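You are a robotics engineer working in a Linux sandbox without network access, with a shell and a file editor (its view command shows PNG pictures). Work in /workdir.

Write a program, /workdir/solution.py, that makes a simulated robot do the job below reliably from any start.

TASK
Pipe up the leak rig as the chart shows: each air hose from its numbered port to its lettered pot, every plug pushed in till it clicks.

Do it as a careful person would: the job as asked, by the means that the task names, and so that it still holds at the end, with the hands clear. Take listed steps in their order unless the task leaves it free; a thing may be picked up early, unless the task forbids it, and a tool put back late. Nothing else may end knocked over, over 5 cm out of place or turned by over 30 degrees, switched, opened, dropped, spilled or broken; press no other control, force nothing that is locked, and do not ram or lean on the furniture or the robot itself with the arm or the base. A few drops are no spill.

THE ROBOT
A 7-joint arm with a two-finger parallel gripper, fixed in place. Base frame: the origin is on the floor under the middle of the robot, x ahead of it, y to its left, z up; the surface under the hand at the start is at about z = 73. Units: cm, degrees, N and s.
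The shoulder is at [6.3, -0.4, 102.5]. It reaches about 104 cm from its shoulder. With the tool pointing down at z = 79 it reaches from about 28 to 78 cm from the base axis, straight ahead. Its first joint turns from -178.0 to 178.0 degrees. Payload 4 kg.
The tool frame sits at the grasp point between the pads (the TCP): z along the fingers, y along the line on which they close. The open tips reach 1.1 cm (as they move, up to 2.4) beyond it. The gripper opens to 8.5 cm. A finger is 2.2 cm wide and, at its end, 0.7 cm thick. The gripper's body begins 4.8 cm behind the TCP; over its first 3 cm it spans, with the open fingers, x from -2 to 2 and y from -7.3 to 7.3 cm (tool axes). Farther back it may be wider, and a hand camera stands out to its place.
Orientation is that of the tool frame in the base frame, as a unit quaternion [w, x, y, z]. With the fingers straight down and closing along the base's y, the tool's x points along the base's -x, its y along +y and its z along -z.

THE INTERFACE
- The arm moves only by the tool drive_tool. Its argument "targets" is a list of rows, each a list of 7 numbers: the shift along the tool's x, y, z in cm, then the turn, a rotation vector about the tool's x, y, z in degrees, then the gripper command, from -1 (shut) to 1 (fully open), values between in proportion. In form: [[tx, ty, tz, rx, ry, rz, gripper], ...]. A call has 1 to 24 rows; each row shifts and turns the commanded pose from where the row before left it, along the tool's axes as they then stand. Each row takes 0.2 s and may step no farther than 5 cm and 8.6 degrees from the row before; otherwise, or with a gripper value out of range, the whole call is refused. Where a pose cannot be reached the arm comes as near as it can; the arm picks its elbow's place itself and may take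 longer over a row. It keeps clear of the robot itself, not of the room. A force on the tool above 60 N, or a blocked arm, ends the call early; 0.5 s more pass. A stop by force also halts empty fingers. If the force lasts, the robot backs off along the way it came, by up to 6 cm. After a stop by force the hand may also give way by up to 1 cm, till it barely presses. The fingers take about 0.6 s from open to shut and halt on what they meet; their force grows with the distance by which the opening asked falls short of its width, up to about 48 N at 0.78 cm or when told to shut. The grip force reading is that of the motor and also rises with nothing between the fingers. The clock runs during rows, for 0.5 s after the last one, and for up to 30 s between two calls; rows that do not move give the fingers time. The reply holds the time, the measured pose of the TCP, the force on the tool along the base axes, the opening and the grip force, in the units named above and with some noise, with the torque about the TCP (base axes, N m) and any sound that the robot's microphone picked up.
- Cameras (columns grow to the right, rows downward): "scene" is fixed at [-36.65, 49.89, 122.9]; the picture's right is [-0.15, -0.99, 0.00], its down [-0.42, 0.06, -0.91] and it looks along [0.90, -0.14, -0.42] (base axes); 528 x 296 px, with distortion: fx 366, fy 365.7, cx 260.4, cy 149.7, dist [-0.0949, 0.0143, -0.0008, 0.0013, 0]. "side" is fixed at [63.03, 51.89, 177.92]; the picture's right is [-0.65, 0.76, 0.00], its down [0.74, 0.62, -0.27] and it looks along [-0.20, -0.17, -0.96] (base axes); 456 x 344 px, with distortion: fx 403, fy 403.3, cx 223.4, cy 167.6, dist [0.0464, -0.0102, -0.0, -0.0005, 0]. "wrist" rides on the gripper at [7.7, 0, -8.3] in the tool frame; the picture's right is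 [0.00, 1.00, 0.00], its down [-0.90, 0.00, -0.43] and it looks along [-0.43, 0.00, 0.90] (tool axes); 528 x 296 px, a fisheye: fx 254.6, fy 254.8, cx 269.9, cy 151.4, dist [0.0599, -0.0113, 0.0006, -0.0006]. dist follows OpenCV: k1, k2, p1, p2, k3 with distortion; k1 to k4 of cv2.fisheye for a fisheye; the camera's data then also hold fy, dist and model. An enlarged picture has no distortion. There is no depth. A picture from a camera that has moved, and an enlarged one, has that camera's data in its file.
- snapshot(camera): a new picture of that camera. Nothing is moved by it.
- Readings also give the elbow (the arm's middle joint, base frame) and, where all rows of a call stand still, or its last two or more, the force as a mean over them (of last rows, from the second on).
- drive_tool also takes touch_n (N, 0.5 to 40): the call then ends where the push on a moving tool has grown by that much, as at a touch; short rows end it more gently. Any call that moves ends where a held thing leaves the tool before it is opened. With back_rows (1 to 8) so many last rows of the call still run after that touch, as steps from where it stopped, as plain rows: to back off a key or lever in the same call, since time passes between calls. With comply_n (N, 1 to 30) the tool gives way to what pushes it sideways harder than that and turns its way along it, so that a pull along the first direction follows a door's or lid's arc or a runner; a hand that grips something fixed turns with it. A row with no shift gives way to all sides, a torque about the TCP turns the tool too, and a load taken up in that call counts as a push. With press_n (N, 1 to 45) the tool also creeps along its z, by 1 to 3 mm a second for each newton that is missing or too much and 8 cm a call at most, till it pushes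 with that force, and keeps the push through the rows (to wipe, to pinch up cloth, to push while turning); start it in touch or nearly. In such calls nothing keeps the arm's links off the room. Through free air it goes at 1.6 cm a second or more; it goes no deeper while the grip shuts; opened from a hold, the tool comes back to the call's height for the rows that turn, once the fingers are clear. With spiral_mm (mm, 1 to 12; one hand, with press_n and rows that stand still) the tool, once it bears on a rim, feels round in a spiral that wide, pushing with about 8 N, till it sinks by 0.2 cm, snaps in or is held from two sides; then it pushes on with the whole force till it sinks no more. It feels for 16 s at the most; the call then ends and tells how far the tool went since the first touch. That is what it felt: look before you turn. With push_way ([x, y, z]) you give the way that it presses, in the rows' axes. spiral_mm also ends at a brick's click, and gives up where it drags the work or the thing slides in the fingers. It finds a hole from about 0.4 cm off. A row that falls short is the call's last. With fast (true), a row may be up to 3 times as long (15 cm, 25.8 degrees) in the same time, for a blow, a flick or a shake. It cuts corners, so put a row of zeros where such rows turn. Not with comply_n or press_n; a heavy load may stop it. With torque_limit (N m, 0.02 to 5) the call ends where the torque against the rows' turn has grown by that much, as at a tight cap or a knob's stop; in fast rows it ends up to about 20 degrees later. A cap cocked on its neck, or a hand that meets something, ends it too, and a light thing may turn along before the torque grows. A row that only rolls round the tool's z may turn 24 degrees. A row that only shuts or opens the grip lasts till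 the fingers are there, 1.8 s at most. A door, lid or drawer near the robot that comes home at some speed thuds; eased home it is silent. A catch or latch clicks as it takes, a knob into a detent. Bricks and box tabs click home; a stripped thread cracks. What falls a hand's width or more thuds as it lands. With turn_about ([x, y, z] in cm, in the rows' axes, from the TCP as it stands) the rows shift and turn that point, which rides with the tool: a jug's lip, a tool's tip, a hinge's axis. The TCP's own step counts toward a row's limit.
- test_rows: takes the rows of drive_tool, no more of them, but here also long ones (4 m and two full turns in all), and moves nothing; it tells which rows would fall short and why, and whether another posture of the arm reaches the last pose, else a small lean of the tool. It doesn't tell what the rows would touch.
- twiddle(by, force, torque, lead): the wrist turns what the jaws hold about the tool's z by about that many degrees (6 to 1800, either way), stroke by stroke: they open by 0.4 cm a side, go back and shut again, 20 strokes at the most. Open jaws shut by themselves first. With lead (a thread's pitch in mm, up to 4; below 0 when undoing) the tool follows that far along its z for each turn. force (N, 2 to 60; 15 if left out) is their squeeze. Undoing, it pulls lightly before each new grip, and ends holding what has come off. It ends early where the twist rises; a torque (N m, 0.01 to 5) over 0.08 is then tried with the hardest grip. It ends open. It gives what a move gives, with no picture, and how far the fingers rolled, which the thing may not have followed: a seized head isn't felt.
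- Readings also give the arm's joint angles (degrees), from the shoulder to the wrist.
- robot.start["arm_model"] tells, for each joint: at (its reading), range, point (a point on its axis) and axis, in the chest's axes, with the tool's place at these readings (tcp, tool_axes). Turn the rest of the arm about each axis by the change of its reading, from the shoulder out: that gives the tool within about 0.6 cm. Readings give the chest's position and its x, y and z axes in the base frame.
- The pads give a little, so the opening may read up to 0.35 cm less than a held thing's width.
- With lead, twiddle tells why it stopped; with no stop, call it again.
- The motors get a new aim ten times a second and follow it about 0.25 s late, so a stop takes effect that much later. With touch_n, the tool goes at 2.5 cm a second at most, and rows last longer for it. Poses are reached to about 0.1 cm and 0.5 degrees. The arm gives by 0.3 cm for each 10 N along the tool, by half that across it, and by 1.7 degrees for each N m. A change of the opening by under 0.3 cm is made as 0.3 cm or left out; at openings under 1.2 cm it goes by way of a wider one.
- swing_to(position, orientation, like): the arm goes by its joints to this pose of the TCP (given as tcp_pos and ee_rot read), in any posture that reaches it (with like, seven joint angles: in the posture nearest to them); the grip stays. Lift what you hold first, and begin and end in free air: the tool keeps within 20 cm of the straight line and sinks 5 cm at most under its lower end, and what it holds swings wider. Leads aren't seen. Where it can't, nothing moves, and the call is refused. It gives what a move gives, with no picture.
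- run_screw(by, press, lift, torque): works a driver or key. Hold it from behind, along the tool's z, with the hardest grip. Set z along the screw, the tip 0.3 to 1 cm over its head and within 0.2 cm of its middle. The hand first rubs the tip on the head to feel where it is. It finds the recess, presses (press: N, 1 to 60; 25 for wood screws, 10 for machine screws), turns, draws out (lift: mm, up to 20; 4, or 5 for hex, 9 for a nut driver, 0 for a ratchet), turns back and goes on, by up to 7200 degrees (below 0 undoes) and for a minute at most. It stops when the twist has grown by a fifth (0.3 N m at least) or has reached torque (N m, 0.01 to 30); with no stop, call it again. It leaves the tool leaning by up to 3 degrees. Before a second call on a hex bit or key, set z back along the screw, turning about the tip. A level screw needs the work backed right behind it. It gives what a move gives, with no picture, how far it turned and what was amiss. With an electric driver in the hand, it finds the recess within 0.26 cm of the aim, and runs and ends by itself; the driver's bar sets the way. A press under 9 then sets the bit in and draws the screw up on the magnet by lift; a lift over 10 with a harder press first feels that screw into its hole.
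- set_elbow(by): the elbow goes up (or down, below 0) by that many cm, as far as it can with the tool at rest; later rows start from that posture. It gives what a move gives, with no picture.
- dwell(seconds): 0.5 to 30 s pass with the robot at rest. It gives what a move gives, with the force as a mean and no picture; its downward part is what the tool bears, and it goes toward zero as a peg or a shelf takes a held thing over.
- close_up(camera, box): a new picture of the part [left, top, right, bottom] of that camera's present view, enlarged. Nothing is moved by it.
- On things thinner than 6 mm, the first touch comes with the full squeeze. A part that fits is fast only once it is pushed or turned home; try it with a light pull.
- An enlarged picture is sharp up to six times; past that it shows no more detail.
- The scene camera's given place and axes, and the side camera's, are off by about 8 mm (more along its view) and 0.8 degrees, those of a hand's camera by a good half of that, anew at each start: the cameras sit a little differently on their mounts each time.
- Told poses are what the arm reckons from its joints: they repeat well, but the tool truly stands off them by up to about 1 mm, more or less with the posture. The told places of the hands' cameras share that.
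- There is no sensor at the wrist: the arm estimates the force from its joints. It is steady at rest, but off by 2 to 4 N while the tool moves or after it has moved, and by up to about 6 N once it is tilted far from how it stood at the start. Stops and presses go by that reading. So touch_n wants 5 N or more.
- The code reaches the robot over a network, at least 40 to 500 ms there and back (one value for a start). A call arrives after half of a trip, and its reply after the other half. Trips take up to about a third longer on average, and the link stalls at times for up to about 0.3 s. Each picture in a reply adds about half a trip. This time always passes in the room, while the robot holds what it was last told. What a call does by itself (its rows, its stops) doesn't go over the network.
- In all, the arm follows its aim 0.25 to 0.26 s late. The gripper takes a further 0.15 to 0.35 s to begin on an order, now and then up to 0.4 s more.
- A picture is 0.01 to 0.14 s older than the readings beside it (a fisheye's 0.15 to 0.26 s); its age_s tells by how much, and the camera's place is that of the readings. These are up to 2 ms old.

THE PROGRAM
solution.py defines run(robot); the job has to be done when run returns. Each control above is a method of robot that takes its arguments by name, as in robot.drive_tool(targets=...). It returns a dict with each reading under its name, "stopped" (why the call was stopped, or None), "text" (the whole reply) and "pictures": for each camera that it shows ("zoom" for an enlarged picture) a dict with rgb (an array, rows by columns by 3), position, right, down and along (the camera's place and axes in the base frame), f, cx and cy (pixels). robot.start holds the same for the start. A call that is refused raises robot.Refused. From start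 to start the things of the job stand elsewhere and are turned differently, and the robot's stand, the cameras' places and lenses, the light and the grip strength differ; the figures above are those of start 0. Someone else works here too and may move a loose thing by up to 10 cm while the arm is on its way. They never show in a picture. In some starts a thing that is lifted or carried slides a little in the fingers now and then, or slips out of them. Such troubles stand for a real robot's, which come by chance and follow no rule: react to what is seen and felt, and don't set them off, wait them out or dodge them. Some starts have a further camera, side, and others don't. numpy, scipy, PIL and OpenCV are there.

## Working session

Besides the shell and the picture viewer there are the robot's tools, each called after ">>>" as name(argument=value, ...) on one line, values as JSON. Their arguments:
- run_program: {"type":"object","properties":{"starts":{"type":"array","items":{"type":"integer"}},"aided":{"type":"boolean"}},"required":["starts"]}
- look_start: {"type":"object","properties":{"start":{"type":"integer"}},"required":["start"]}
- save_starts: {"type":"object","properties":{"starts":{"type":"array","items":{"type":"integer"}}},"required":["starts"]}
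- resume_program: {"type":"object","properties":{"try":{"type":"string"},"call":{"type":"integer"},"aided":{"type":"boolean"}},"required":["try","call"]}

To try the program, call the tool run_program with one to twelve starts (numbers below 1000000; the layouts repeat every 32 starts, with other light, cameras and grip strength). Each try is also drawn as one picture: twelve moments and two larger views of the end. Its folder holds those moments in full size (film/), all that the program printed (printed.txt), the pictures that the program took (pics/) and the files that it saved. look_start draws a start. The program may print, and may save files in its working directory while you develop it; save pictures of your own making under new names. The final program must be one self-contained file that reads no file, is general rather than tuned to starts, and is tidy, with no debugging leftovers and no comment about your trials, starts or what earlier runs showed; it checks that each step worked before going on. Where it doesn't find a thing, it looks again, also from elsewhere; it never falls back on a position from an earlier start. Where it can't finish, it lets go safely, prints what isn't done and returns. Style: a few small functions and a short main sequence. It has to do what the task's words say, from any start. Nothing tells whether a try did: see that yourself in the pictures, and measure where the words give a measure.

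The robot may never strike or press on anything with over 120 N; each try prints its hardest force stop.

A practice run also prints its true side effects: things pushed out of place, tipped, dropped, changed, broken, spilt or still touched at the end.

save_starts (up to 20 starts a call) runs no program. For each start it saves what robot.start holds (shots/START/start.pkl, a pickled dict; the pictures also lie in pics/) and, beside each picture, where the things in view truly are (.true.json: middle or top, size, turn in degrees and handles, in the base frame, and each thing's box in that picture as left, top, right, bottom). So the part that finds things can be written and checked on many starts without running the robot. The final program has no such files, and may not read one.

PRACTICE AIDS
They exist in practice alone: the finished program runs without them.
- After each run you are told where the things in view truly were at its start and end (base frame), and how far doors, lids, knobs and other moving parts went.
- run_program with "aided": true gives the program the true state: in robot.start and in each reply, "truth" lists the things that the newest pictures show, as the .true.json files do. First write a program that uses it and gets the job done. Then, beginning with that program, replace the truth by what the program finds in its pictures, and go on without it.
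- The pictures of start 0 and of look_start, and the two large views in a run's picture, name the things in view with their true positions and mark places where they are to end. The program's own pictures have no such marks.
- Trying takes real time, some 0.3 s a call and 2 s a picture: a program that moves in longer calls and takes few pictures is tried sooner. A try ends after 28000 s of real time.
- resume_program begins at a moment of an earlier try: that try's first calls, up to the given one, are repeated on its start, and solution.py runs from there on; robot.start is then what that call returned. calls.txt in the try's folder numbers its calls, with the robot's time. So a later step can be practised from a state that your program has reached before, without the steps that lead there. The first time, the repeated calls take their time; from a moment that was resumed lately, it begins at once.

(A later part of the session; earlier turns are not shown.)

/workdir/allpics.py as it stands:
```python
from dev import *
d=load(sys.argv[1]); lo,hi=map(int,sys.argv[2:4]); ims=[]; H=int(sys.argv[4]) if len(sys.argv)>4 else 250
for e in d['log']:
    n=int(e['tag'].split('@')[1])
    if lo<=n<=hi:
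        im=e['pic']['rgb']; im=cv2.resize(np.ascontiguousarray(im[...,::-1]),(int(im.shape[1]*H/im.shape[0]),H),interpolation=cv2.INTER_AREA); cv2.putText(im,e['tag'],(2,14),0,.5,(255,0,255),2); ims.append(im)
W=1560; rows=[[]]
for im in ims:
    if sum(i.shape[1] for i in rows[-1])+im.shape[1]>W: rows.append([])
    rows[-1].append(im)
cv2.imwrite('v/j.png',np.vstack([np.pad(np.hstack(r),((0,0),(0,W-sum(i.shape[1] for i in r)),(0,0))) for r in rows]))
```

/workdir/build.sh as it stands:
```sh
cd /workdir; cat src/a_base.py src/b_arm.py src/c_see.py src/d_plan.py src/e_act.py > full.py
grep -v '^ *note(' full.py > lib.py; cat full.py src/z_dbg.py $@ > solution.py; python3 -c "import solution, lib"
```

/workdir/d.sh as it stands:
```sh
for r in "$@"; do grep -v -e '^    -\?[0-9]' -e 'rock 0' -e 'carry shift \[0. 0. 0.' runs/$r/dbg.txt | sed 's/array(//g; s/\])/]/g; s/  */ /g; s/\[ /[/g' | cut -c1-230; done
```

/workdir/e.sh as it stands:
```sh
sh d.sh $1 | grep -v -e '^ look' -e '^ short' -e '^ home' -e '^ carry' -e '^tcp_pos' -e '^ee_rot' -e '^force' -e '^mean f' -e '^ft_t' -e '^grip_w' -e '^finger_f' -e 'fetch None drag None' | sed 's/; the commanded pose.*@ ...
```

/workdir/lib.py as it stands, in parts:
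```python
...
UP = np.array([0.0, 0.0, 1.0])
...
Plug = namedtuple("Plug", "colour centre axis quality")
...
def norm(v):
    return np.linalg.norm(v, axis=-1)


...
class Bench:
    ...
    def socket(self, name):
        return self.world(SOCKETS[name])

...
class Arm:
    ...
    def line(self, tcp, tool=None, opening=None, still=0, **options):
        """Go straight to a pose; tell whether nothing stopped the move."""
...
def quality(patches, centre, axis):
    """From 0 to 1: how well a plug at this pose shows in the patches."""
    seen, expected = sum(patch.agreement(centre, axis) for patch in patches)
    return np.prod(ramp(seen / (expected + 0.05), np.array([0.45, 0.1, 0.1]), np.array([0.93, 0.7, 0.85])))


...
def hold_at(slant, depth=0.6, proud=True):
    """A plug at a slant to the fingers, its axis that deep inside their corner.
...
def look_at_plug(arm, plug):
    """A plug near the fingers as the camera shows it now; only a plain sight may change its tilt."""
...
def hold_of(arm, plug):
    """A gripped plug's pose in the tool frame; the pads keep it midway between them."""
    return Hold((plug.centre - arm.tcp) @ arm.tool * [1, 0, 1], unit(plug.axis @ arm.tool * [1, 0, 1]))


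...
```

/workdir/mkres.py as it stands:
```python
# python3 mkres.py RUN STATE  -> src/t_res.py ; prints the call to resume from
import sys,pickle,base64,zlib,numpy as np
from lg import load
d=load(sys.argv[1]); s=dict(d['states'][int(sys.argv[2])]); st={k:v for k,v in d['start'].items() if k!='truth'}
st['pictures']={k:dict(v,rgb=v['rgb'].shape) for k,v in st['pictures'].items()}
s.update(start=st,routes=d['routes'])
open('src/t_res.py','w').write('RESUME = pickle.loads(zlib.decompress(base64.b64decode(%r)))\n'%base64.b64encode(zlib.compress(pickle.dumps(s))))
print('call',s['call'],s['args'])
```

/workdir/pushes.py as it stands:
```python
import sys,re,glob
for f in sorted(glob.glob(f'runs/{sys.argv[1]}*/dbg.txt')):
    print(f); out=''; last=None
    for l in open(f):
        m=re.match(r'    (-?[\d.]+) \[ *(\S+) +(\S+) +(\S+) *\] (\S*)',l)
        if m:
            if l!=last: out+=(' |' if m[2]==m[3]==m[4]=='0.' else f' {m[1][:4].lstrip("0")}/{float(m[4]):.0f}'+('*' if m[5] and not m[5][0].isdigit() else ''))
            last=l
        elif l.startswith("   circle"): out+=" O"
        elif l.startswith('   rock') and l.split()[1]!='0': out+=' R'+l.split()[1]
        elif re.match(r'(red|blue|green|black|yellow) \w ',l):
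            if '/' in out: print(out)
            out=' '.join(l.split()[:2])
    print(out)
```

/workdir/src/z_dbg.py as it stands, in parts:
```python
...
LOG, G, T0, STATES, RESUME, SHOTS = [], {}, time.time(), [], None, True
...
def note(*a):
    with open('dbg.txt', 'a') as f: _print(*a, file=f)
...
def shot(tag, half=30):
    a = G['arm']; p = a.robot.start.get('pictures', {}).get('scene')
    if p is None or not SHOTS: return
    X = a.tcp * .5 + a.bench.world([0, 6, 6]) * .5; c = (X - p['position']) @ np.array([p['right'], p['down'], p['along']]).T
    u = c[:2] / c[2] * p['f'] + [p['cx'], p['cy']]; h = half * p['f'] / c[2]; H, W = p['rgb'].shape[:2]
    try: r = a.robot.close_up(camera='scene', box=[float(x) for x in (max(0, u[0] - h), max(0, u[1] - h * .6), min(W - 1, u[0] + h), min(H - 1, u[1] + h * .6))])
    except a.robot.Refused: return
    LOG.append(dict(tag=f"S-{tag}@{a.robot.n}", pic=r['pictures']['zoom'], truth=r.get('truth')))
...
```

View /workdir/v/j.png

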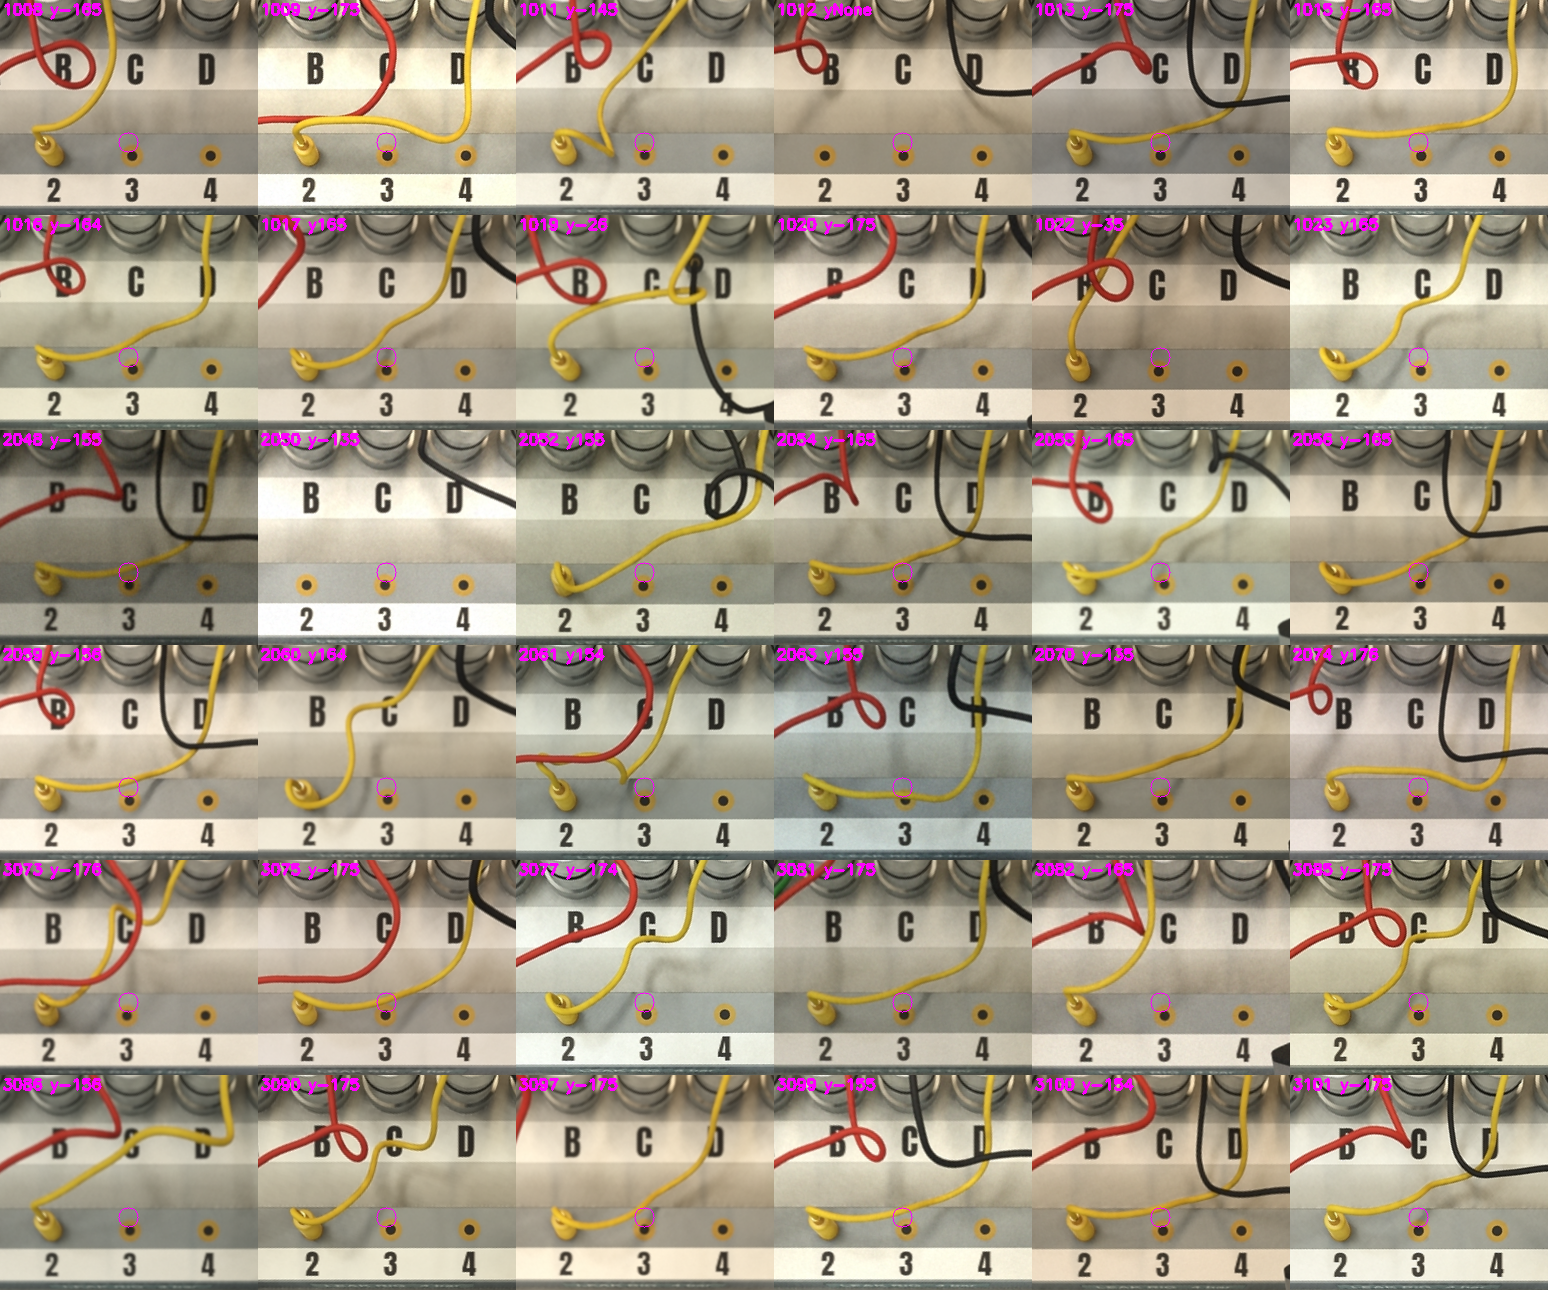

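```bash
cd /workdir && python3 pushes.py 043_start3073; python3 pushes.py 043_start3099;  python3 pushes.py 043_start3081; sh e.sh 043_start3073 | sed -n '/^black 5/,/^red 1/p' | cut -c1-170; python3 allpics.py 043_start3073 330 460 260; cp v/j.png v/j1.png; python3 allpics.py 043_start3099 650 812 260; cp v/j.png v/j2.png
```

```text
runs/043_start3073/dbg.txt
yellow D | -0.2/4 -0.1/7 -0.1/10 -0.1/13 | -0.2/3 -0.2/6 -0.2/9 -0.2/12 -0.2/14 | -0.1/4 -0.1/7 -0.1/9 -0.1/12 -0.1/15 | -0.1/3 -0.1/7 -0.1/9 -0.1/12 | -0.1/3 -0.1/6 .14/5 .21/7 .34/7 .39/10 .43/12 .47/14 .45/15 .49/17 .56/22 R5 .61/20 .89/20* 1.0/23* 1.01/28* 1.04/33*
yellow 2 | .03/0 .15/3 .22/7 .3/9 .36/11 .51/12 .51/12 .55/16 .63/22 .71/27 1.17/29* 1.18/30* 1.22/36*
black 5 | .02/0 .08/3 .09/8 .09/12 .14/14 | .06/0 .08/3 .09/6 .09/10 .11/13 | .05/0 .22/1 .3/4 .31/7 .32/10 .42/13 .42/12 .61/15 .77/19 .88/22 1.08/24 1.64/20 1.66/24 1.66/30 1.66/36 1.66/42 1.66/48 | .47/-0 .65/0 .86/-0 1.07/-0 1.27/0 1.44/0 1.66/1 1.85/1
black 5 | -0.0/2 -0.0/7 -0.0/12 -0.0/16 | .0/1 -0.0/5 -0.0/9 .0/16 | -0.0/2 -0.0/6 -0.0/11 -0.0/14 | .07/0 .21/3 .24/5 .35/9 .5/9 .51/14 .51/14 .52/18 .61/23 .71/28 .72/34 O 1.3/21* 1.32/27* 1.33/34*
black C | .06/1 .12/3 .16/5 .26/7 .43/8 .48/10 .53/13 .53/12 .57/16 .66/20 .82/24 1.11/23* 1.11/28* 1.11/34*
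red 1 | .01/-0 .18/1 .28/4 .34/6 .58/8 .57/10 .64/12 .69/15 .69/14 .83/19 .84/25 1.16/26* 1.23/29* 1.29/35*
red B | -0.1/2 -0.0/6 -0.0/9 -0.1/12 -0.1/15 | .04/0 .12/3 .16/5 .2/8 .28/11 .45/12 .45/14 .46/14 .46/19 R5 .49/19 R-5 .58/17 .58/22 .59/27 .71/30 O .8/29 .84/32 O 1.07/28 1.07/33 O 1.45/28* 1.46/32* 1.46/36*
green A | .03/-0 .15/1 .24/4 .27/6 .32/8 .55/8 .59/10 .63/13 .64/12 .67/15 .71/19 .76/23 1.16/23* 1.21/26* 1.22/29* 1.25/34*
green 3 | -0.0/3 -0.0/8 -0.0/11 -0.0/16 | -0.0/2 -0.0/5 .22/6 .28/9 .47/11 .5/15 .51/14 .54/20 R-5 .63/17 .73/24 1.12/23* 1.12/27* 1.12/33*
blue E | .03/1 .04/4 .23/4 .24/6 .26/9 .34/11 .33/14 .34/13 .57/15 .58/19 .67/23 .68/27 .89/29 1.16/28* 1.17/33*
blue 4 | .02/0 .01/5 .02/9 .01/13 | .0/0 .0/5 .01/9 .01/13 | .04/0 .05/4 .06/9 .05/14 | .04/0 .23/1 .32/3 .41/6 .6/7 .63/9 .7/12 .71/12 .78/15 1.03/17 1.22/18* 1.22/26* 1.22/32* 1.24/38*
runs/043_start3099/dbg.txt
yellow D | -0.0/2 -0.0/6 -0.0/9 -0.0/11 -0.0/13 | -0.0/1 -0.0/4 -0.0/6 -0.0/9 -0.0/9 -0.0/13 | .08/-0 .16/1 .22/3 .26/5 .35/8 .52/10 .53/11 .56/13 .6/13 .67/15 .69/18 .73/21 1.15/20* 1.16/24* 1.16/28* 1.22/31* 1.24/35*
yellow 2 | .01/2 .15/2 .23/5 .29/6 .32/9 .53/8 .54/11 .6/13 .61/13 .64/17 .87/20 1.18/22* 1.19/25* 1.19/29* 1.2/36*
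black 5 | .07/0 .13/3 .17/4 .25/7 .32/10 .49/10 .5/12 .5/13 .57/16 .6/22 .66/26 .74/30 O 1.08/25* 1.16/28* 1.16/32* 1.18/37*
black C | .07/-0 .14/2 .19/5 .2/6 .25/8 .31/9 .51/9 .85/8 .85/10 .86/13 .86/13 .87/17 .87/20 .95/23 .96/26 .96/30 O 1.31/25 1.32/28 1.5/30* 1.52/34*
red 1 | .03/-0 .15/1 .26/4 .34/6 .53/6 .57/10 .62/12 .68/12 .75/17 .73/16 1.06/15* 1.16/17* 1.16/22* 1.16/26* 1.23/30* 1.24/33*
red B | .05/1 .15/4 .27/5 .3/7 .35/10 .4/11 .58/11 .58/14 .6/14 .66/17 .69/20 .86/24 1.17/23* 1.17/26* 1.18/28* 1.19/31* 1.21/35*
green A | .08/1 .2/-1 .25/3 .28/4 .34/5 .39/8 .4/9 .6/10 .61/12 .62/14 .67/14 .69/17 .7/19 .87/22 .87/26 .88/28 1.09/30 O 1.3/26* 1.3/29* 1.32/32* 1.45/34*
green 3 | .01/-1 .03/2 .03/6 .03/8 .03/12 | -0.0/-0 .0/4 .01/7 .01/10 .0/14 | .05/0 .12/3 .11/7 .12/10 .12/14 | .01/1 .03/4 .04/8 .05/10 .06/12 | -0.0/-0 .09/4 .09/6 .08/7 .09/11 .09/12 | -0.0/0 .01/2 .01/8 .01/10 .01/12 | .04/-3 .18/-4 .19/-1 .18/3 .18/7 .21/13 | -0.0/0 .0/4 .01/9 .0/10 -0.0/12 .0/16 | -0.0/0 .22/2 .22/4 .23/6 .22/10 .22/13 | -0.0/2 -0.0/3 -0.0/6 -0.0/9 -0.0/12 | -0.0/1 .23/-0 .35/3 .35/5 .36/10 .45/11 .49/14 .49/14 .66/15 .79/16 1.01/19 1.19/21 1.56/20 1.65/24 1.65/28 1.64/33 1.64/39 1.64/43 1.65/49 | .42/2 .68/0 .86/1 1.05/1 1.22/1 1.43/2 1.63/1 1.82/2
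green 3 | .08/0 .23/3 .27/5 .34/7 .53/9 .55/11 .57/11 .63/14 .63/12 .68/17 .79/24 .8/29 .83/33 O 1.31/23* 1.31/28* 1.33/34*
blue E | .04/2 .17/3 .22/4 .3/9 .31/7 .37/10 .54/11 .54/14 .56/10 .6/14 .62/17 .79/19 .79/22 .8/27 1.08/27* 1.17/27* 1.2/31* 1.27/34*
blue 4 | .06/0 .19/3 .24/4 .34/6 .41/7 .58/9 .62/12 .66/11 .7/13 .74/20 .83/23 1.19/22* 1.2/25* 1.2/29* 1.24/35*
runs/043_start3081/dbg.txt
yellow D | .05/0 .05/3 .05/6 .05/8 .05/10 .05/13 | .06/0 .06/3 .07/4 .06/7 .06/10 .06/11 .06/13 | .03/0 .04/3 .03/6 .04/8 .04/10 .04/12 | .0/0 .02/3 .03/5 .03/7 .02/9 .03/11 .03/13 | .02/-1 .18/-1 .27/2 .3/4 .4/6 .41/8 .6/9 .61/11 .62/14 .64/14 .7/17 .7/20 .8/23 .8/25 .81/29 1.1/29* 1.21/31* 1.21/35*
yellow 2 | .02/-0 .18/1 .23/3 .3/5 .34/7 .41/9 .63/8 .62/11 .67/14 .67/14 .7/18 .77/22 1.03/24 1.21/24* 1.21/29* 1.23/33*
black 5 | -0.0/-1 .23/-0 .33/2 .44/5 .58/6 .63/7 .68/10 .7/12 .75/13 .75/13 .81/16 1.07/17 1.29/18* 1.29/22* 1.3/27* 1.3/30* 1.33/35*
black C | .05/1 .23/2 .27/3 .28/5 .36/6 .42/8 .59/8 .61/9 .65/11 .67/14 .69/13 .73/15 .79/19 1.07/21 1.26/22* 1.27/25* 1.26/29* 1.28/31* 1.28/35*
red 1 | .07/0 .19/1 .24/4 .31/7 .37/9 .47/11 .47/13 .61/12 .63/15 .69/18 .71/21 .81/24 .82/28 .83/32 O 1.36/24* 1.37/29* 1.38/33*
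red B | .01/1 .22/1 .41/-1 .63/-2 .82/-1 1.02/-2 1.2/-3 1.39/-2 1.49/-1 1.53/2 1.54/4 1.57/6 1.58/8 1.6/10 1.61/11 1.63/14
red B | .03/1 .03/4 .04/6 .03/8 .05/11 .05/13 | .15/0 .16/1 .28/4 .29/7 .31/10 .35/11 .37/13 | .0/2 -0.0/5 .01/7 .0/9 .0/10 -0.0/13 | -0.0/2 -0.0/5 -0.0/8 -0.0/10 -0.0/12 | .07/2 .17/2 .21/5 .25/7 .3/8 .39/10 .4/11 .55/13 .56/13 .57/16 .58/20 R5 .61/19 .62/22 .63/26 .64/29 .64/32 O .91/30 .92/33 O 1.19/30 1.19/33 O 1.39/32*
green A | .11/1 .22/2 .25/2 .3/4 .36/7 .39/7 .48/9 .56/11 .64/12 .68/12 .68/14 .74/15 .76/17 .79/20 .85/21 .85/25 1.24/25* 1.29/28* 1.29/31* 1.28/34*
green 3 | .07/1 .28/0 .41/1 .45/3 .5/6 .57/8 .58/10 .63/11 .77/12 .77/16 .77/16 .78/20 .79/25 .88/27 .88/32 O 1.26/24 1.28/30 1.52/32*
blue E | .01/1 .17/2 .22/4 .24/6 .32/9 .32/11 .38/13 .38/13 .63/15 .64/16 .66/19 .67/23 .67/26 .73/28 .73/31 O 1.17/25 1.16/29 1.54/30* 1.54/34*
blue 4 | .02/-0 .15/2 .21/2 .23/6 .33/9 .39/10 .56/10 .6/13 .62/13 .64/16 .68/21 .73/25 1.12/24* 1.17/26* 1.19/30* 1.2/34*
black 5 [([-22.61, 13.67, 0.65], [1. , -0. , 0.01], 0.98), ([-22.61, 18.07, 0.66], [1. , -0. , 0.01], 0.95)] (42, 3.4, 0.0, [0.7, -0.7], 1.0, 2.0, [87., 81., 15., 36., 23
 lean [-0.81 0.58 0. ] far end [32.44 8.14 0.75] [47. 51. 0. 84. 34. 76. 36.] 1.4
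TROUBLE black hose, socket 5: the plug did not click
== state 5 call 438 t=714 real=880
 standing [0.03 0.05 -0.39] [0. 0. -1.] 0.0
 standing [-0.05 0.08 -0.28] [-0.02 -0.06 -1. ] 0.0
black 5 [([21.43, 0.76, 0.67], [0.57, 0.82, 0. ], 0.63)] (66, 3.4, -0.01, [0.4, -0.9], 1.0, 25.9, [43., 48., 42., 124., 69., -29., -81.])
 fetch (-90, 3.4, 0.01, [-0., -1.], 1.0, 3.4, [37., 52., 39., 97., -43., 47., -147.]) drag None
 lay at [36. 9. 0.75] [0.72 0.7 0. ] 0.832268319672492 [26.44 67.3 55.08 56.48 -51.15 76.3 -161.82]
== state 6 call 509 t=833 real=996
black 5 [([35.8 , 9.17, 0.75], [0.64, 0.76, -0.06], 0.91)] (42, 3.4, -0.01, [0.7, -0.7], 1.0, 2.0, [7., 53., -0., 111., -2., -29., 0.])
 lean [-0.97 -0.25 0. ] far end [33.85 2.57 0.75] [55. 39. 0. 123. 77. 47. 25.] 0.9
 circle
 heard snap @ 589
== state 7 call 596 t=953 real=1149
black C [([23.29, -1.87, 0.83], [0.79, 0.55, -0.26], 0.91)] (20, 3.4, -0.01, [-0., -1.], 0.6, 12.6, [31., 62., 0., 140., -33., -72., -15.])
 fetch (105, 3.4, -0.01, [-0.5, -0.9], 1.0, 1.9, [5., 66., 0., 58., -8., 86., -12.]) drag None
 lay at [32.44 8.14 0.75] [0.93 0.37 0. ] 0.39076530940923604 [5.19 68.41 0.01 37.12 -6.72 87.44 -26.63]
== state 8 call 640 t=1025 real=1227
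black C [([25.32, 1.11, 0.73], [0.6 , 0.8 , -0.09], 0.93)] (20, 3.4, -0.01, [0., -1.], 0.4, 10.6, [23., 75., 13., 140., -4., -98., -17.])
TROUBLE black hose, socket C: the plug is no longer where it was seen
 !! out of reach [-1.3, 77.1, -15.5, 144.9, 2.8, -110.3, 16.3]
 !! out of reach [-12.0, 81.4, -27.3, 145.0, 6.7, -109.2, 32.1]
 !! out of reach [-19.6, 86.7, -37.0, 145.0, 9.0, -107.9, 45.4]
 !! out of reach [-24.9, 91.7, -43.5, 144.9, 10.8, -106.6, 55.5]
== state 9 call 669 t=1082 real=1283
black C [([20.61, 0.48, 0.59], [0.69, 0.73, 0.01], 0.94)] None
 fetch (90, 3.4, -0.01, [0., -1.], 1.0, 1.5, [14., 46., -0., 98., -0., 36., -11.]) drag None
 lay at [32.44 8.14 0.75] [0.99 0.12 0. ] 0.31987921433797795 [8.83 55.9 -0. 63.41 0.36 60.39 -46.52]
== state 10 call 713 t=1151 real=1367
black C [([23.82, -1.71, 1.08], [0.8 , 0.4 , -0.44], 0.92)] (66, 3.4, 0.21, [0.4, -0.9], 0.9, 7.9, [16., 50., 0., 87., 12., 51., -36.])
 lean [-0.83 -0.56 0. ] far end [12. -0. 4.05] [73. 52. 0. 110. 89. 64. 19.] 0.7
TROUBLE black hose, socket C: the hose caught on something
 !! drive_tool stopped in row 4: the force on the tool changed by as much as was asked @ 753
== state 11 call 758 t=1222 real=1481
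black C [([23.3 , -1.02, 0.98], [0.15, 0.9 , -0.41], 0.9)] (66, 3.4, -0.23, [0.4, -0.9], 0.9, 18.7, [3., 49., 0., 89., -15., 49., 38.])
 fetch (-90, 3.4, 0.01, [-0., -1.], 0.9, 9.0, [23., 62., 17., 67., -6., 76., -153.]) drag (-70, 3.4, -0.11, [-0.1, -1. ], 1.0, 1.2, [8., 36., -0., 107., -1., 31., -113.])
 lay at [26.86 5.92 0.75] [0.92 -0.4 0. ] -0.26121427452686574 [22.99 50.99 0. 79.78 25.61 52.3 73.14]
 !! drive_tool stopped in row 3: the force on the tool changed by as much as was asked @ 793
== state 12 call 798 t=1302 real=1590
black C [([27.15, 3.84, 0.92], [0.8 , -0.55, -0.24], 0.94)] (66, 3.4, 0.01, [0.2, -1. ], 1.0, 4.1, [27., 54., 19., 81., -7., 48., -89.])
 lean [-0.91 -0.41 0. ] far end [12. -0. 4.05] [73. 56. 0. 100. 77. 70. 26.] -0.2
 heard snap @ 852
== state 13 call 873 t=1424 real=1729
red 1 [([-21.39, 1.29, 0.64], [1. , 0.07, 0.02], 0.96), ([-21.08, -3.09, 0.63], [1. , 0.07, 0.02], 0.94)] (35, 3.4, -0.0, [0.8, -0.6], 1.0, 3.3, [92., 70., 0., 69., 38., 
```

View /workdir/v/j1.png

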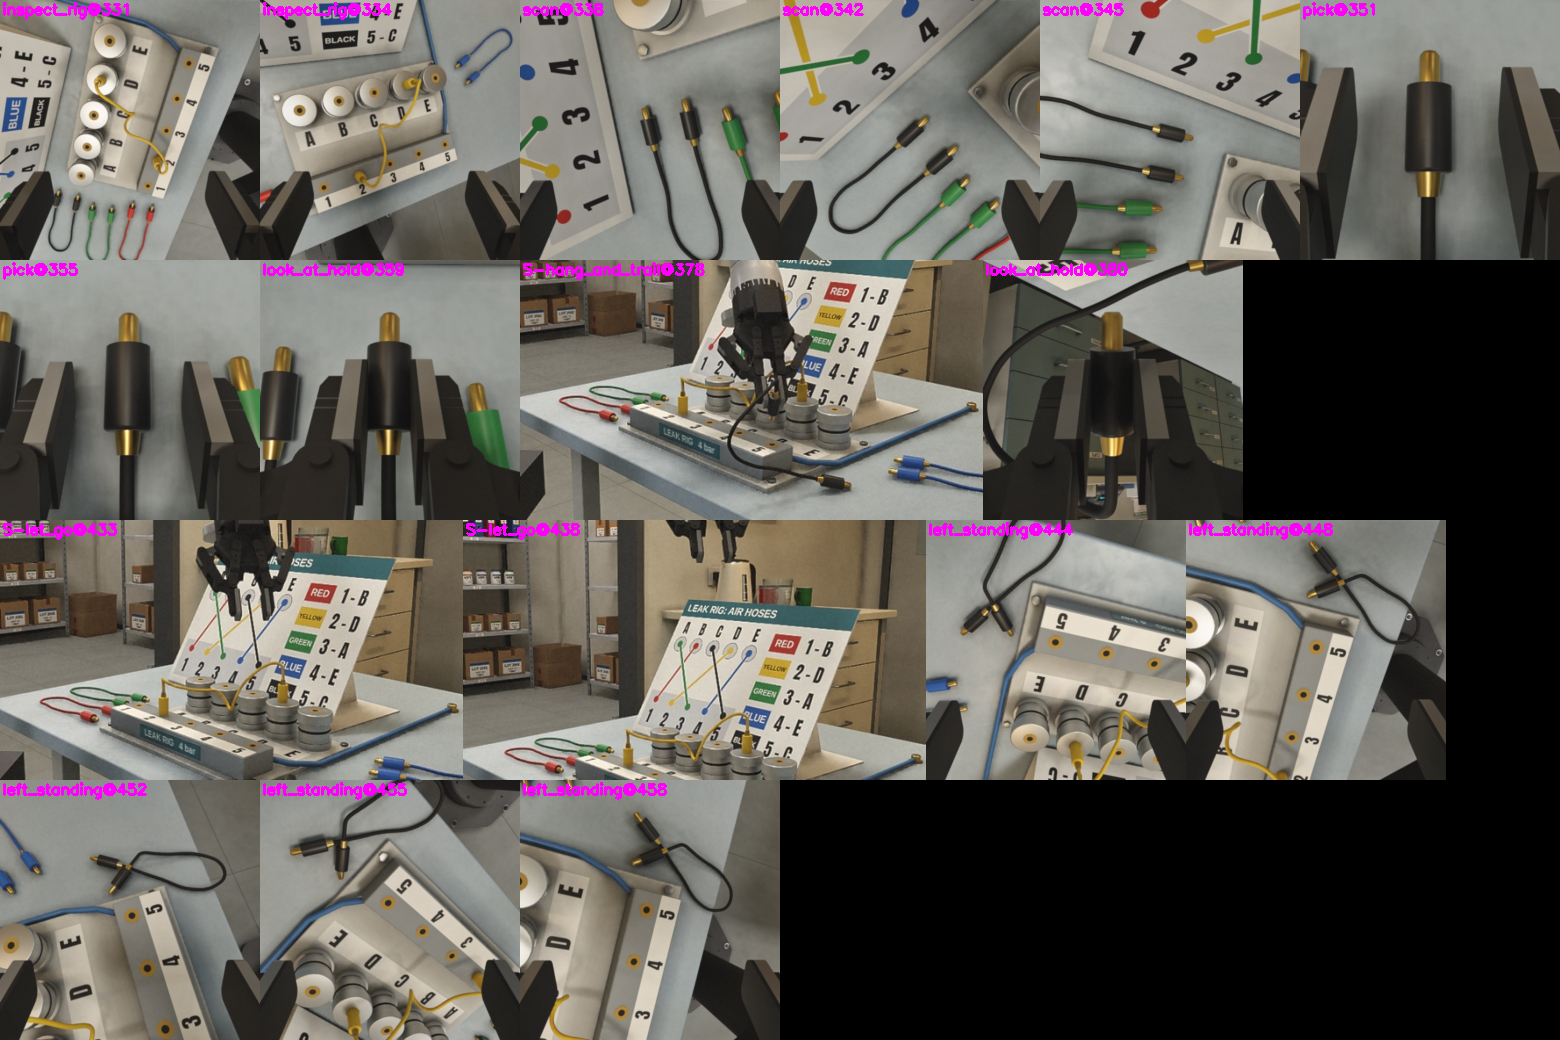

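View /workdir/v/j2.png

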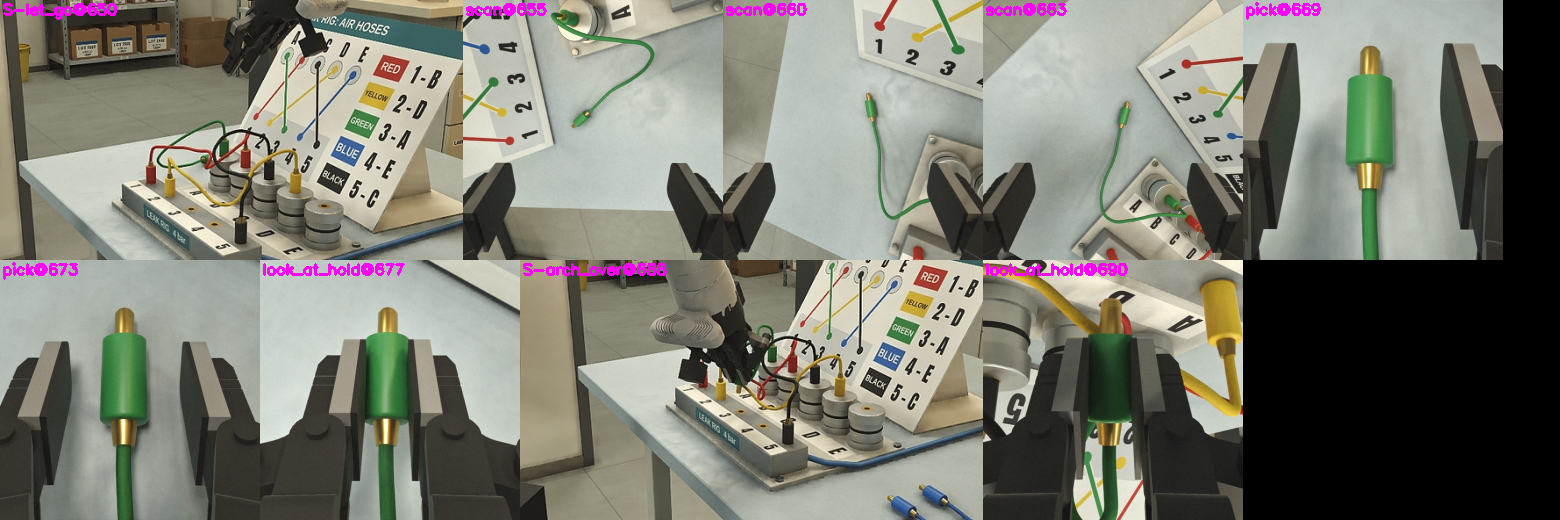

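```bash
cd /workdir && sed -n '405,430p' runs/043_start3073/calls.txt | cut -c1-170; echo; sed -n '785,812p' runs/043_start3099/calls.txt | cut -c1-170; ls src; cat src/t_wrap.py | cut -c1-200; cat ed.py; grep -n -B3 -A3 'look \[' runs/043_start3073/dbg.txt | sed -n '1,5p'
```

```text
405 667.3 s drive_tool
406 668.5 s drive_tool
407 669.7 s drive_tool
408 670.9 s drive_tool
409 672.0 s drive_tool
410 673.2 s drive_tool
411 674.4 s drive_tool
412 675.6 s drive_tool
413 676.8 s drive_tool
414 678.0 s drive_tool
415 679.2 s drive_tool
416 680.2 s drive_tool
417 681.8 s drive_tool
418 683.8 s drive_tool
419 685.4 s drive_tool
420 686.8 s drive_tool
421 688.0 s drive_tool
422 689.2 s drive_tool
423 690.4 s drive_tool
424 691.6 s drive_tool
425 692.8 s drive_tool
426 694.0 s drive_tool
427 695.1 s drive_tool
428 696.3 s drive_tool
429 697.1 s drive_tool
430 698.7 s drive_tool

785 1438.1 s drive_tool
786 1439.5 s drive_tool
787 1441.0 s drive_tool
788 1442.5 s drive_tool
789 1444.0 s drive_tool
790 1445.5 s drive_tool
791 1447.0 s drive_tool
792 1448.4 s drive_tool
793 1449.9 s drive_tool
794 1451.4 s drive_tool
795 1452.8 s drive_tool
796 1454.3 s drive_tool
797 1456.2 s drive_tool
798 1458.5 s drive_tool
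799 1460.3 s drive_tool
800 1462.0 s drive_tool
801 1463.6 s drive_tool
802 1465.0 s drive_tool
803 1466.5 s drive_tool
804 1467.9 s drive_tool
805 1469.4 s drive_tool
806 1470.9 s drive_tool
807 1472.3 s drive_tool
808 1473.8 s drive_tool
809 1474.8 s drive_tool
810 1476.7 s drive_tool
811 1479.3 s drive_tool
812 1484.1 s drive_tool
a_base.py
b_arm.py
c_see.py
d_plan.py
e_act.py
t_e1.py
t_e2.py
t_e3.py
t_film.py
t_force.py
t_free.py
t_one.py
t_p.py
t_pull.py
t_res.py
t_survey.py
t_wrap.py
z_dbg.py

_plug_in, FIRST = plug_in, [1]
def plug_in(arm, bench, colour, socket, anchor, go):
    if len(bench.seated) > 1: raise KeyError('experiment')
    if not FIRST: return _plug_in(arm, bench, colour, socket, anchor, go)
    FIRST.pop(); now = arm.q, arm.tcp, arm.tool; hold = hold_at(42); arm.opening, arm.gripped = 0, arm.width
    arm.q = np.array([33.4, 54.2, 1.1, 74.9, 28.6, 69.1, -144.3]); arm.tcp, arm.tool = (v[0] for v in arm.chain.forward(arm.q[None])[:2])
    arm.carry = lambda *way: arm.trail.extend(arm.carrying_path(*way)[:-1:2])
    arch_over(arm, hold, bench.socket('D'), bench.socket(socket) + UP * (FRONT + 4), now[0]); del arm.carry
    arm.q, arm.tcp, arm.tool = now; bench.hoses.pop(colour, None)
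    seat(arm, bench, colour, hold, socket, unit(-arm.tool[:, 2] * [1, 1, 0]))
import re
def sub(path, old, new, count=1):
    s=open(path).read(); assert old in s,(path,old); open(path,'w').write(s.replace(old,new,count))
def put(path, name, text):
    """replace the function or method called name"""
    s=open(path).read(); m=re.search(r'^( *)def %s\(.*?(?=^\1(?:def |class |@|# ---)|^\S(?<=\n\S)|\Z)'%name,s,re.S|re.M)
    ind=m.group(1); L=s[m.start():].split('\n'); k=1
    while k<len(L) and (not L[k].strip() or L[k].startswith(ind+' ')): k+=1
    while not L[k-1].strip(): k-=1
    open(path,'w').write(s[:m.start()]+(text.strip('\n')+'\n' if text else '')+'\n'.join(L[k+(0 if text else (1 if ind else 2)):]))
A,B,C,D,Ee=('src/a_base.py','src/b_arm.py','src/c_see.py','src/d_plan.py','src/e_act.py')
def rep(f,old,new):
    s=open(f).read(); assert s.count(old)==1,(f,old[:60],s.count(old)); open(f,'w').write(s.replace(old,new))
def between(f,a,b,new):
    s=open(f).read(); i=s.index(a); j=s.index(b,i) if b else len(s); open(f,'w').write(s[:i]+new+s[j:])
2-== state 0 call 73 t=154 real=148
3-yellow D [(array([19.42, -7.04,  0.62]), array([-0.98,  0.22,  0.01]), 1.0), (array([20.36, -2.73,  0.61]), array([-0.98,  0.21,  0.01]), 1.0)] None
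4-  fetch (-90, 3.4, 0.0, array([-0., -1.]), 1.0, 1.3, array([ 10.,  41.,  -0., 110.,  -0.,  29., -66.])) drag None
5:  look [-0.15 -0.01 -0.13] [ 0.   -0.    0.01] 1.0 []
6-  short [-0.04  0.03  0.03] [-0.2  0.8  0.6]
```

```bash
cd /workdir && rm -rf old/src_043 && cp -r src old/src_043 && cp lib.py old/lib_043.py && python3 mkres.py 043_start3073 4 && cat > src/t_slide.py <<'EOF'

def plug_in(arm, bench, colour, socket, anchor, go):
    arm.opening, arm.gripped = 0, arm.width; hold = hold_at(42); mouth = bench.socket(socket)
    for i in range(9):
        seen = look_at_plug(arm, Plug(colour, arm.tcp + arm.tool @ hold.centre, arm.tool @ hold.axis, 0))
        T = [t for t in G.get('truth') or [] if t.get('name') == 'hose plug']; t = min(T, key=lambda t: norm(t['centre'] - seen.centre))
        note('STEP', i, 'force', arm.force, 'tcp', (arm.tcp - mouth) @ bench.axes, 'seen', (seen.centre - mouth) @ bench.axes, seen.axis @ bench.axes, seen.quality.round(2), 'true', (t['centre'] - mouth) @ bench.axes, t.get('tilt'), arm.width)
        hold = hold_of(arm, seen) if seen.quality > 0.3 else hold
        if i in (0, 4, 8): shot('step', 10)
        arm.line(arm.aim[0] - 0.3 * UP, still=2)
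    raise KeyError('experiment')
EOF
sh build.sh src/t_res.py src/t_slide.py
```

```text
call 334 ('black', '5', None, 0)
```

>>> resume_program(try="043_start3073", call=404, aided=true)

```text
start 3073: the program ran to its end; ended at 694 s after 30 calls; force stops 0; side effects: lr black hose a is still touched; lr yellow hose is still touched; picture: runs/044_start3073/film.png
truly, at the start (base frame, cm): air hose middle [16.0, 46.5, 73.3]; hose plug middle [21.7, 38.6, 73.7], turned 63.0 degrees; hose plug middle [24.6, 42.0, 73.7], turned 75.0 degrees; air hose middle [54.9, 0.8, 73.3]; hose plug middle [48.0, 7.6, 73.7], turned -159.0 degrees; hose plug middle [51.7, 10.0, 73.7], turned 66.0 degrees; air hose middle [19.8, 54.2, 73.3]; hose plug middle [25.8, 46.6, 73.7], turned 87.0 degrees; hose plug middle [28.5, 50.1, 73.7], turned 140.0 degrees; air hose middle [74.2, 15.3, 73.3]; hose plug middle [64.6, 16.8, 73.7], turned -164.0 degrees; hose plug middle [66.2, 20.8, 73.7], turned 80.0 degrees; air hose middle [27.2, 59.9, 73.3]; hose plug middle [32.3, 51.7, 73.7], turned 80.0 degrees; hose plug middle [35.4, 54.8, 73.7], turned 133.0 degrees; hose chart middle [53.0, 55.9, 86.3], turned -49.0 degrees
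truly, at the end (base frame, cm): air hose middle [16.0, 46.5, 73.3]; hose plug middle [21.7, 38.6, 73.7], turned 63.0 degrees; hose plug middle [24.6, 42.0, 73.7], turned 75.0 degrees; air hose middle [43.4, 30.1, 81.6]; hose plug middle [52.3, 31.1, 80.1], turned 13.0 degrees; hose plug middle [34.7, 30.4, 78.1], turned -105.0 degrees; air hose middle [19.7, 54.2, 73.3]; hose plug middle [25.8, 46.6, 73.7], turned 131.0 degrees; hose plug middle [28.5, 50.0, 73.7], turned 72.0 degrees; air hose middle [74.2, 15.3, 73.3]; hose plug middle [64.6, 16.8, 73.7], turned -164.0 degrees; hose plug middle [66.2, 20.8, 73.7], turned 80.0 degrees; air hose middle [45.6, 10.1, 75.6]; hose plug middle [47.7, 17.5, 78.1], turned 128.0 degrees; hose plug middle [54.6, 12.5, 73.8], turned 96.0 degrees; hose chart middle [53.0, 55.9, 86.3], turned -49.0 degrees
seated D2 goes 0 real 1021
```

```bash
cd /workdir && cat runs/044_start3073/dbg.txt | cut -c1-250; grep -n -A4 '^black 5' runs/043_start3073/dbg.txt | head -12 | cut -c1-200;  sed -n '/^black 5/,/TROUBLE/p' runs/043_start3073/dbg.txt | sed -n '6,50p' | cut -c1-120;  python3 allpics.py 044_start3073 0 9000 300
```

```text
  look [-0.12  0.01 -0.03] [ 0.03 -0.03 -0.02] 0.79 true [0.07 0.04 0.03] tilt 37 vs 7
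STEP 0 force [-1.11 -0.8  11.68] tcp [-1.12  0.82  3.83] seen [ 0.17 -0.11  2.  ] [-0.12  0.05 -0.99] 0.79 true [ 0.16 -0.05  1.94] 37 1.48
  look [-0.02  0.01 -0.01] [ 0.02 -0.03 -0.02] 0.75 true [ 0.16  0.02 -0.02] tilt 43 vs 9
STEP 1 force [-1.98 -3.37 14.72] tcp [-1.    0.73  3.61] seen [ 0.33 -0.22  1.81] [-0.14  0.07 -0.99] 0.75 true [ 0.23 -0.13  1.74] 43 1.48
  look [-0.1   0.02  0.02] [ 0.02 -0.03 -0.03] 0.67 true [ 0.26  0.01 -0.2 ] tilt 46 vs 11
STEP 2 force [-1.47 -4.3  18.1 ] tcp [-0.94  0.7   3.47] seen [ 0.49 -0.33  1.73] [-0.17  0.08 -0.98] 0.67 true [ 0.23 -0.13  1.74] 46 1.48
  look [-0.01  0.04  0.11] [ 0.02 -0.03 -0.02] 0.63 true [ 0.29 -0.04 -0.32] tilt 49 vs 13
STEP 3 force [-1.91 -4.56 22.31] tcp [-0.91  0.75  3.38] seen [ 0.6  -0.34  1.56] [-0.19  0.1  -0.98] 0.63 true [ 0.23 -0.13  1.64] 49 1.48
  look [-0.13  0.05  0.07] [ 0.01 -0.04 -0.01] 0.54 true [ 0.39 -0.01 -0.49] tilt 53 vs 14
STEP 4 force [-2.47 -5.3  24.75] tcp [-0.87  0.79  3.18] seen [ 0.8  -0.41  1.37] [-0.21  0.11 -0.97] 0.54 true [ 0.3  -0.06  1.54] 53 1.48
  look [-0.27  0.09  0.07] [ 0.01 -0.09 -0.02] 0.15 true [ 0.66 -0.11 -0.66] tilt 68 vs 15
STEP 5 force [ 0.6  -7.21 17.94] tcp [-0.71  0.67  2.55] seen [ 1.25 -0.66  0.9 ] [-0.25  0.07 -0.97] 0.15 true [ 0.44 -0.2   1.04] 68 1.48
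  look [-0.35  0.06 -0.  ] [ 0.01 -0.06 -0.02] 0.15 true [ 0.71 -0.08 -0.63] tilt 68 vs 15
STEP 6 force [-1.42 -6.91 24.14] tcp [-0.73  0.72  2.55] seen [ 1.18 -0.62  0.96] [-0.24  0.1  -0.97] 0.15 true [ 0.37 -0.13  1.04] 68 1.48
  look [-0.37  0.09  0.06] [ 0.01 -0.08 -0.02] 0.14 true [ 0.72 -0.12 -0.69] tilt 68 vs 15
STEP 7 force [-2.31 -7.46 28.22] tcp [-0.73  0.72  2.55] seen [ 1.24 -0.62  0.93] [-0.25  0.08 -0.96] 0.14 true [ 0.37 -0.13  1.04] 68 1.48
  look [-0.36  0.04  0.05] [ 0.01 -0.07 -0.02] 0.15 true [ 0.72 -0.07 -0.67] tilt 68 vs 15
STEP 8 force [-3.58 -8.02 34.24] tcp [-0.74  0.73  2.55] seen [ 1.2  -0.65  0.94] [-0.24  0.09 -0.97] 0.15 true [ 0.37 -0.13  1.04] 68 1.48
114:black 5 [(array([-22.61,  13.67,   0.65]), array([ 1.  , -0.  ,  0.01]), 0.98), (array([-22.61,  18.07,   0.66]), array([ 1.  , -0.  ,  0.01]), 0.95)] (42, 3.4, 0.0, array([ 0.7, -0.7]), 1.0, 2.0,
115-  fetch None drag None
116-  look [ 0.02  0.04 -0.02] [-0.  0.  0.] 0.93 []
117-  short [ 0.01 -0.01 -0.03] [-2.2  0.8  1.8]
118-  look [ 0.04 -0.04 -0.05] [-0. -0.  0.] 0.91 []
--
175:black 5 [(array([21.43,  0.76,  0.67]), array([0.57, 0.82, 0.  ]), 0.63)] (66, 3.4, -0.01, array([ 0.4, -0.9]), 1.0, 25.9, array([ 43.,  48.,  42., 124.,  69., -29., -81.]))
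176-  fetch (-90, 3.4, 0.01, array([-0., -1.]), 1.0, 3.4, array([  37.,   52.,   39.,   97.,  -43.,   47., -147.])) drag None
177-  look [-0.09  0.16 -0.1 ] [0.   0.01 0.02] 0.84 []
178-  short [ 0.   -0.03  0.  ] [-1.5  1.2  0. ]
179-  look [ 0.06  0.03 -0.09] [0.   0.   0.01] 0.54 []
--
  look [ 0.02 -0.   -0.03] [ 0.  0. -0.] 0.98 []
  lean [-0.81  0.58  0.  ] far end [32.44  8.14  0.75] [47. 51.  0. 84. 34. 76. 36.] 1.4
  carry miss 0.3 room 2.6 mast 0.0 jump 19.0
  look [-0.04  0.06 -0.12] [ 0.02 -0.01 -0.02] 0.29 []
    -0.2 [0. 0. 0.]  1.48
    0.02 [0.5 0.  0.4]  1.48
    0.08 [ 0.2 -0.1  3.4]  1.48
    0.08 [ 0.2 -0.1  3.4]  1.48
    0.09 [-0.7 -0.2  7.5]  1.48
    0.09 [-1.7 -0.4 11.5]  1.48
    0.14 [-0.4 -2.1 14.4]  1.48
    -0.16 [0. 0. 0.]  1.48
    0.06 [-0.1 -0.2  0.1]  1.48
    0.08 [-0.5 -0.6  3.1]  1.48
    0.08 [-0.5 -0.6  3.1]  1.48
    0.09 [-1.6 -1.   6.4]  1.48
    0.09 [-0.6  0.4 10.2]  1.48
    0.11 [-1.1 -0.9 13.2]  1.48
    -0.16 [0. 0. 0.]  1.48
    0.05 [-0.4  0.   0.2]  1.48
    0.22 [-0.3  0.1  0.6]  1.48
    0.3 [-0.9 -0.2  4. ]  1.48
    0.3 [-0.9 -0.2  4. ]  1.48
    0.31 [ 0.2 -0.5  6.8]  1.48
    0.32 [-0.1 -0.4 10.4]  1.48
    0.42 [-0.2 -1.9 12.6]  1.48
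   rock 0
    0.42 [-0.6 -1.7 12. ]  1.48
    0.61 [-0.7 -4.3 14.9]  1.48
    0.77 [-1.2 -4.7 19.3]  1.48
    0.77 [-1.2 -4.7 19.3]  1.48
    0.88 [-0.1 -3.  22. ]  1.48
    1.08 [ 0.4 -3.4 24.1]  1.48
    1.64 [ 2.  -3.6 20. ]  1.48
    1.66 [-0.2 -2.3 24.4]  1.48
    1.66 [-1.5 -1.  30.4]  1.48
    1.66 [-1.5 -1.  30.4]  1.48
    1.66 [-1.8 -1.4 36.4]  1.48
    1.66 [-1.8 -1.4 36.4]  1.48
    1.66 [-1.8 -1.4 36.4]  1.48
    1.66 [-1.8 -1.4 36.4]  1.48
    1.66 [-3.  -0.9 42.4]  1.48
    1.66 [-0.6 -1.1 47.9]  1.48
    0.27 [0. 0. 0.]  1.04
    0.47 [-0.1 -0.2 -0. ]  1.04
```

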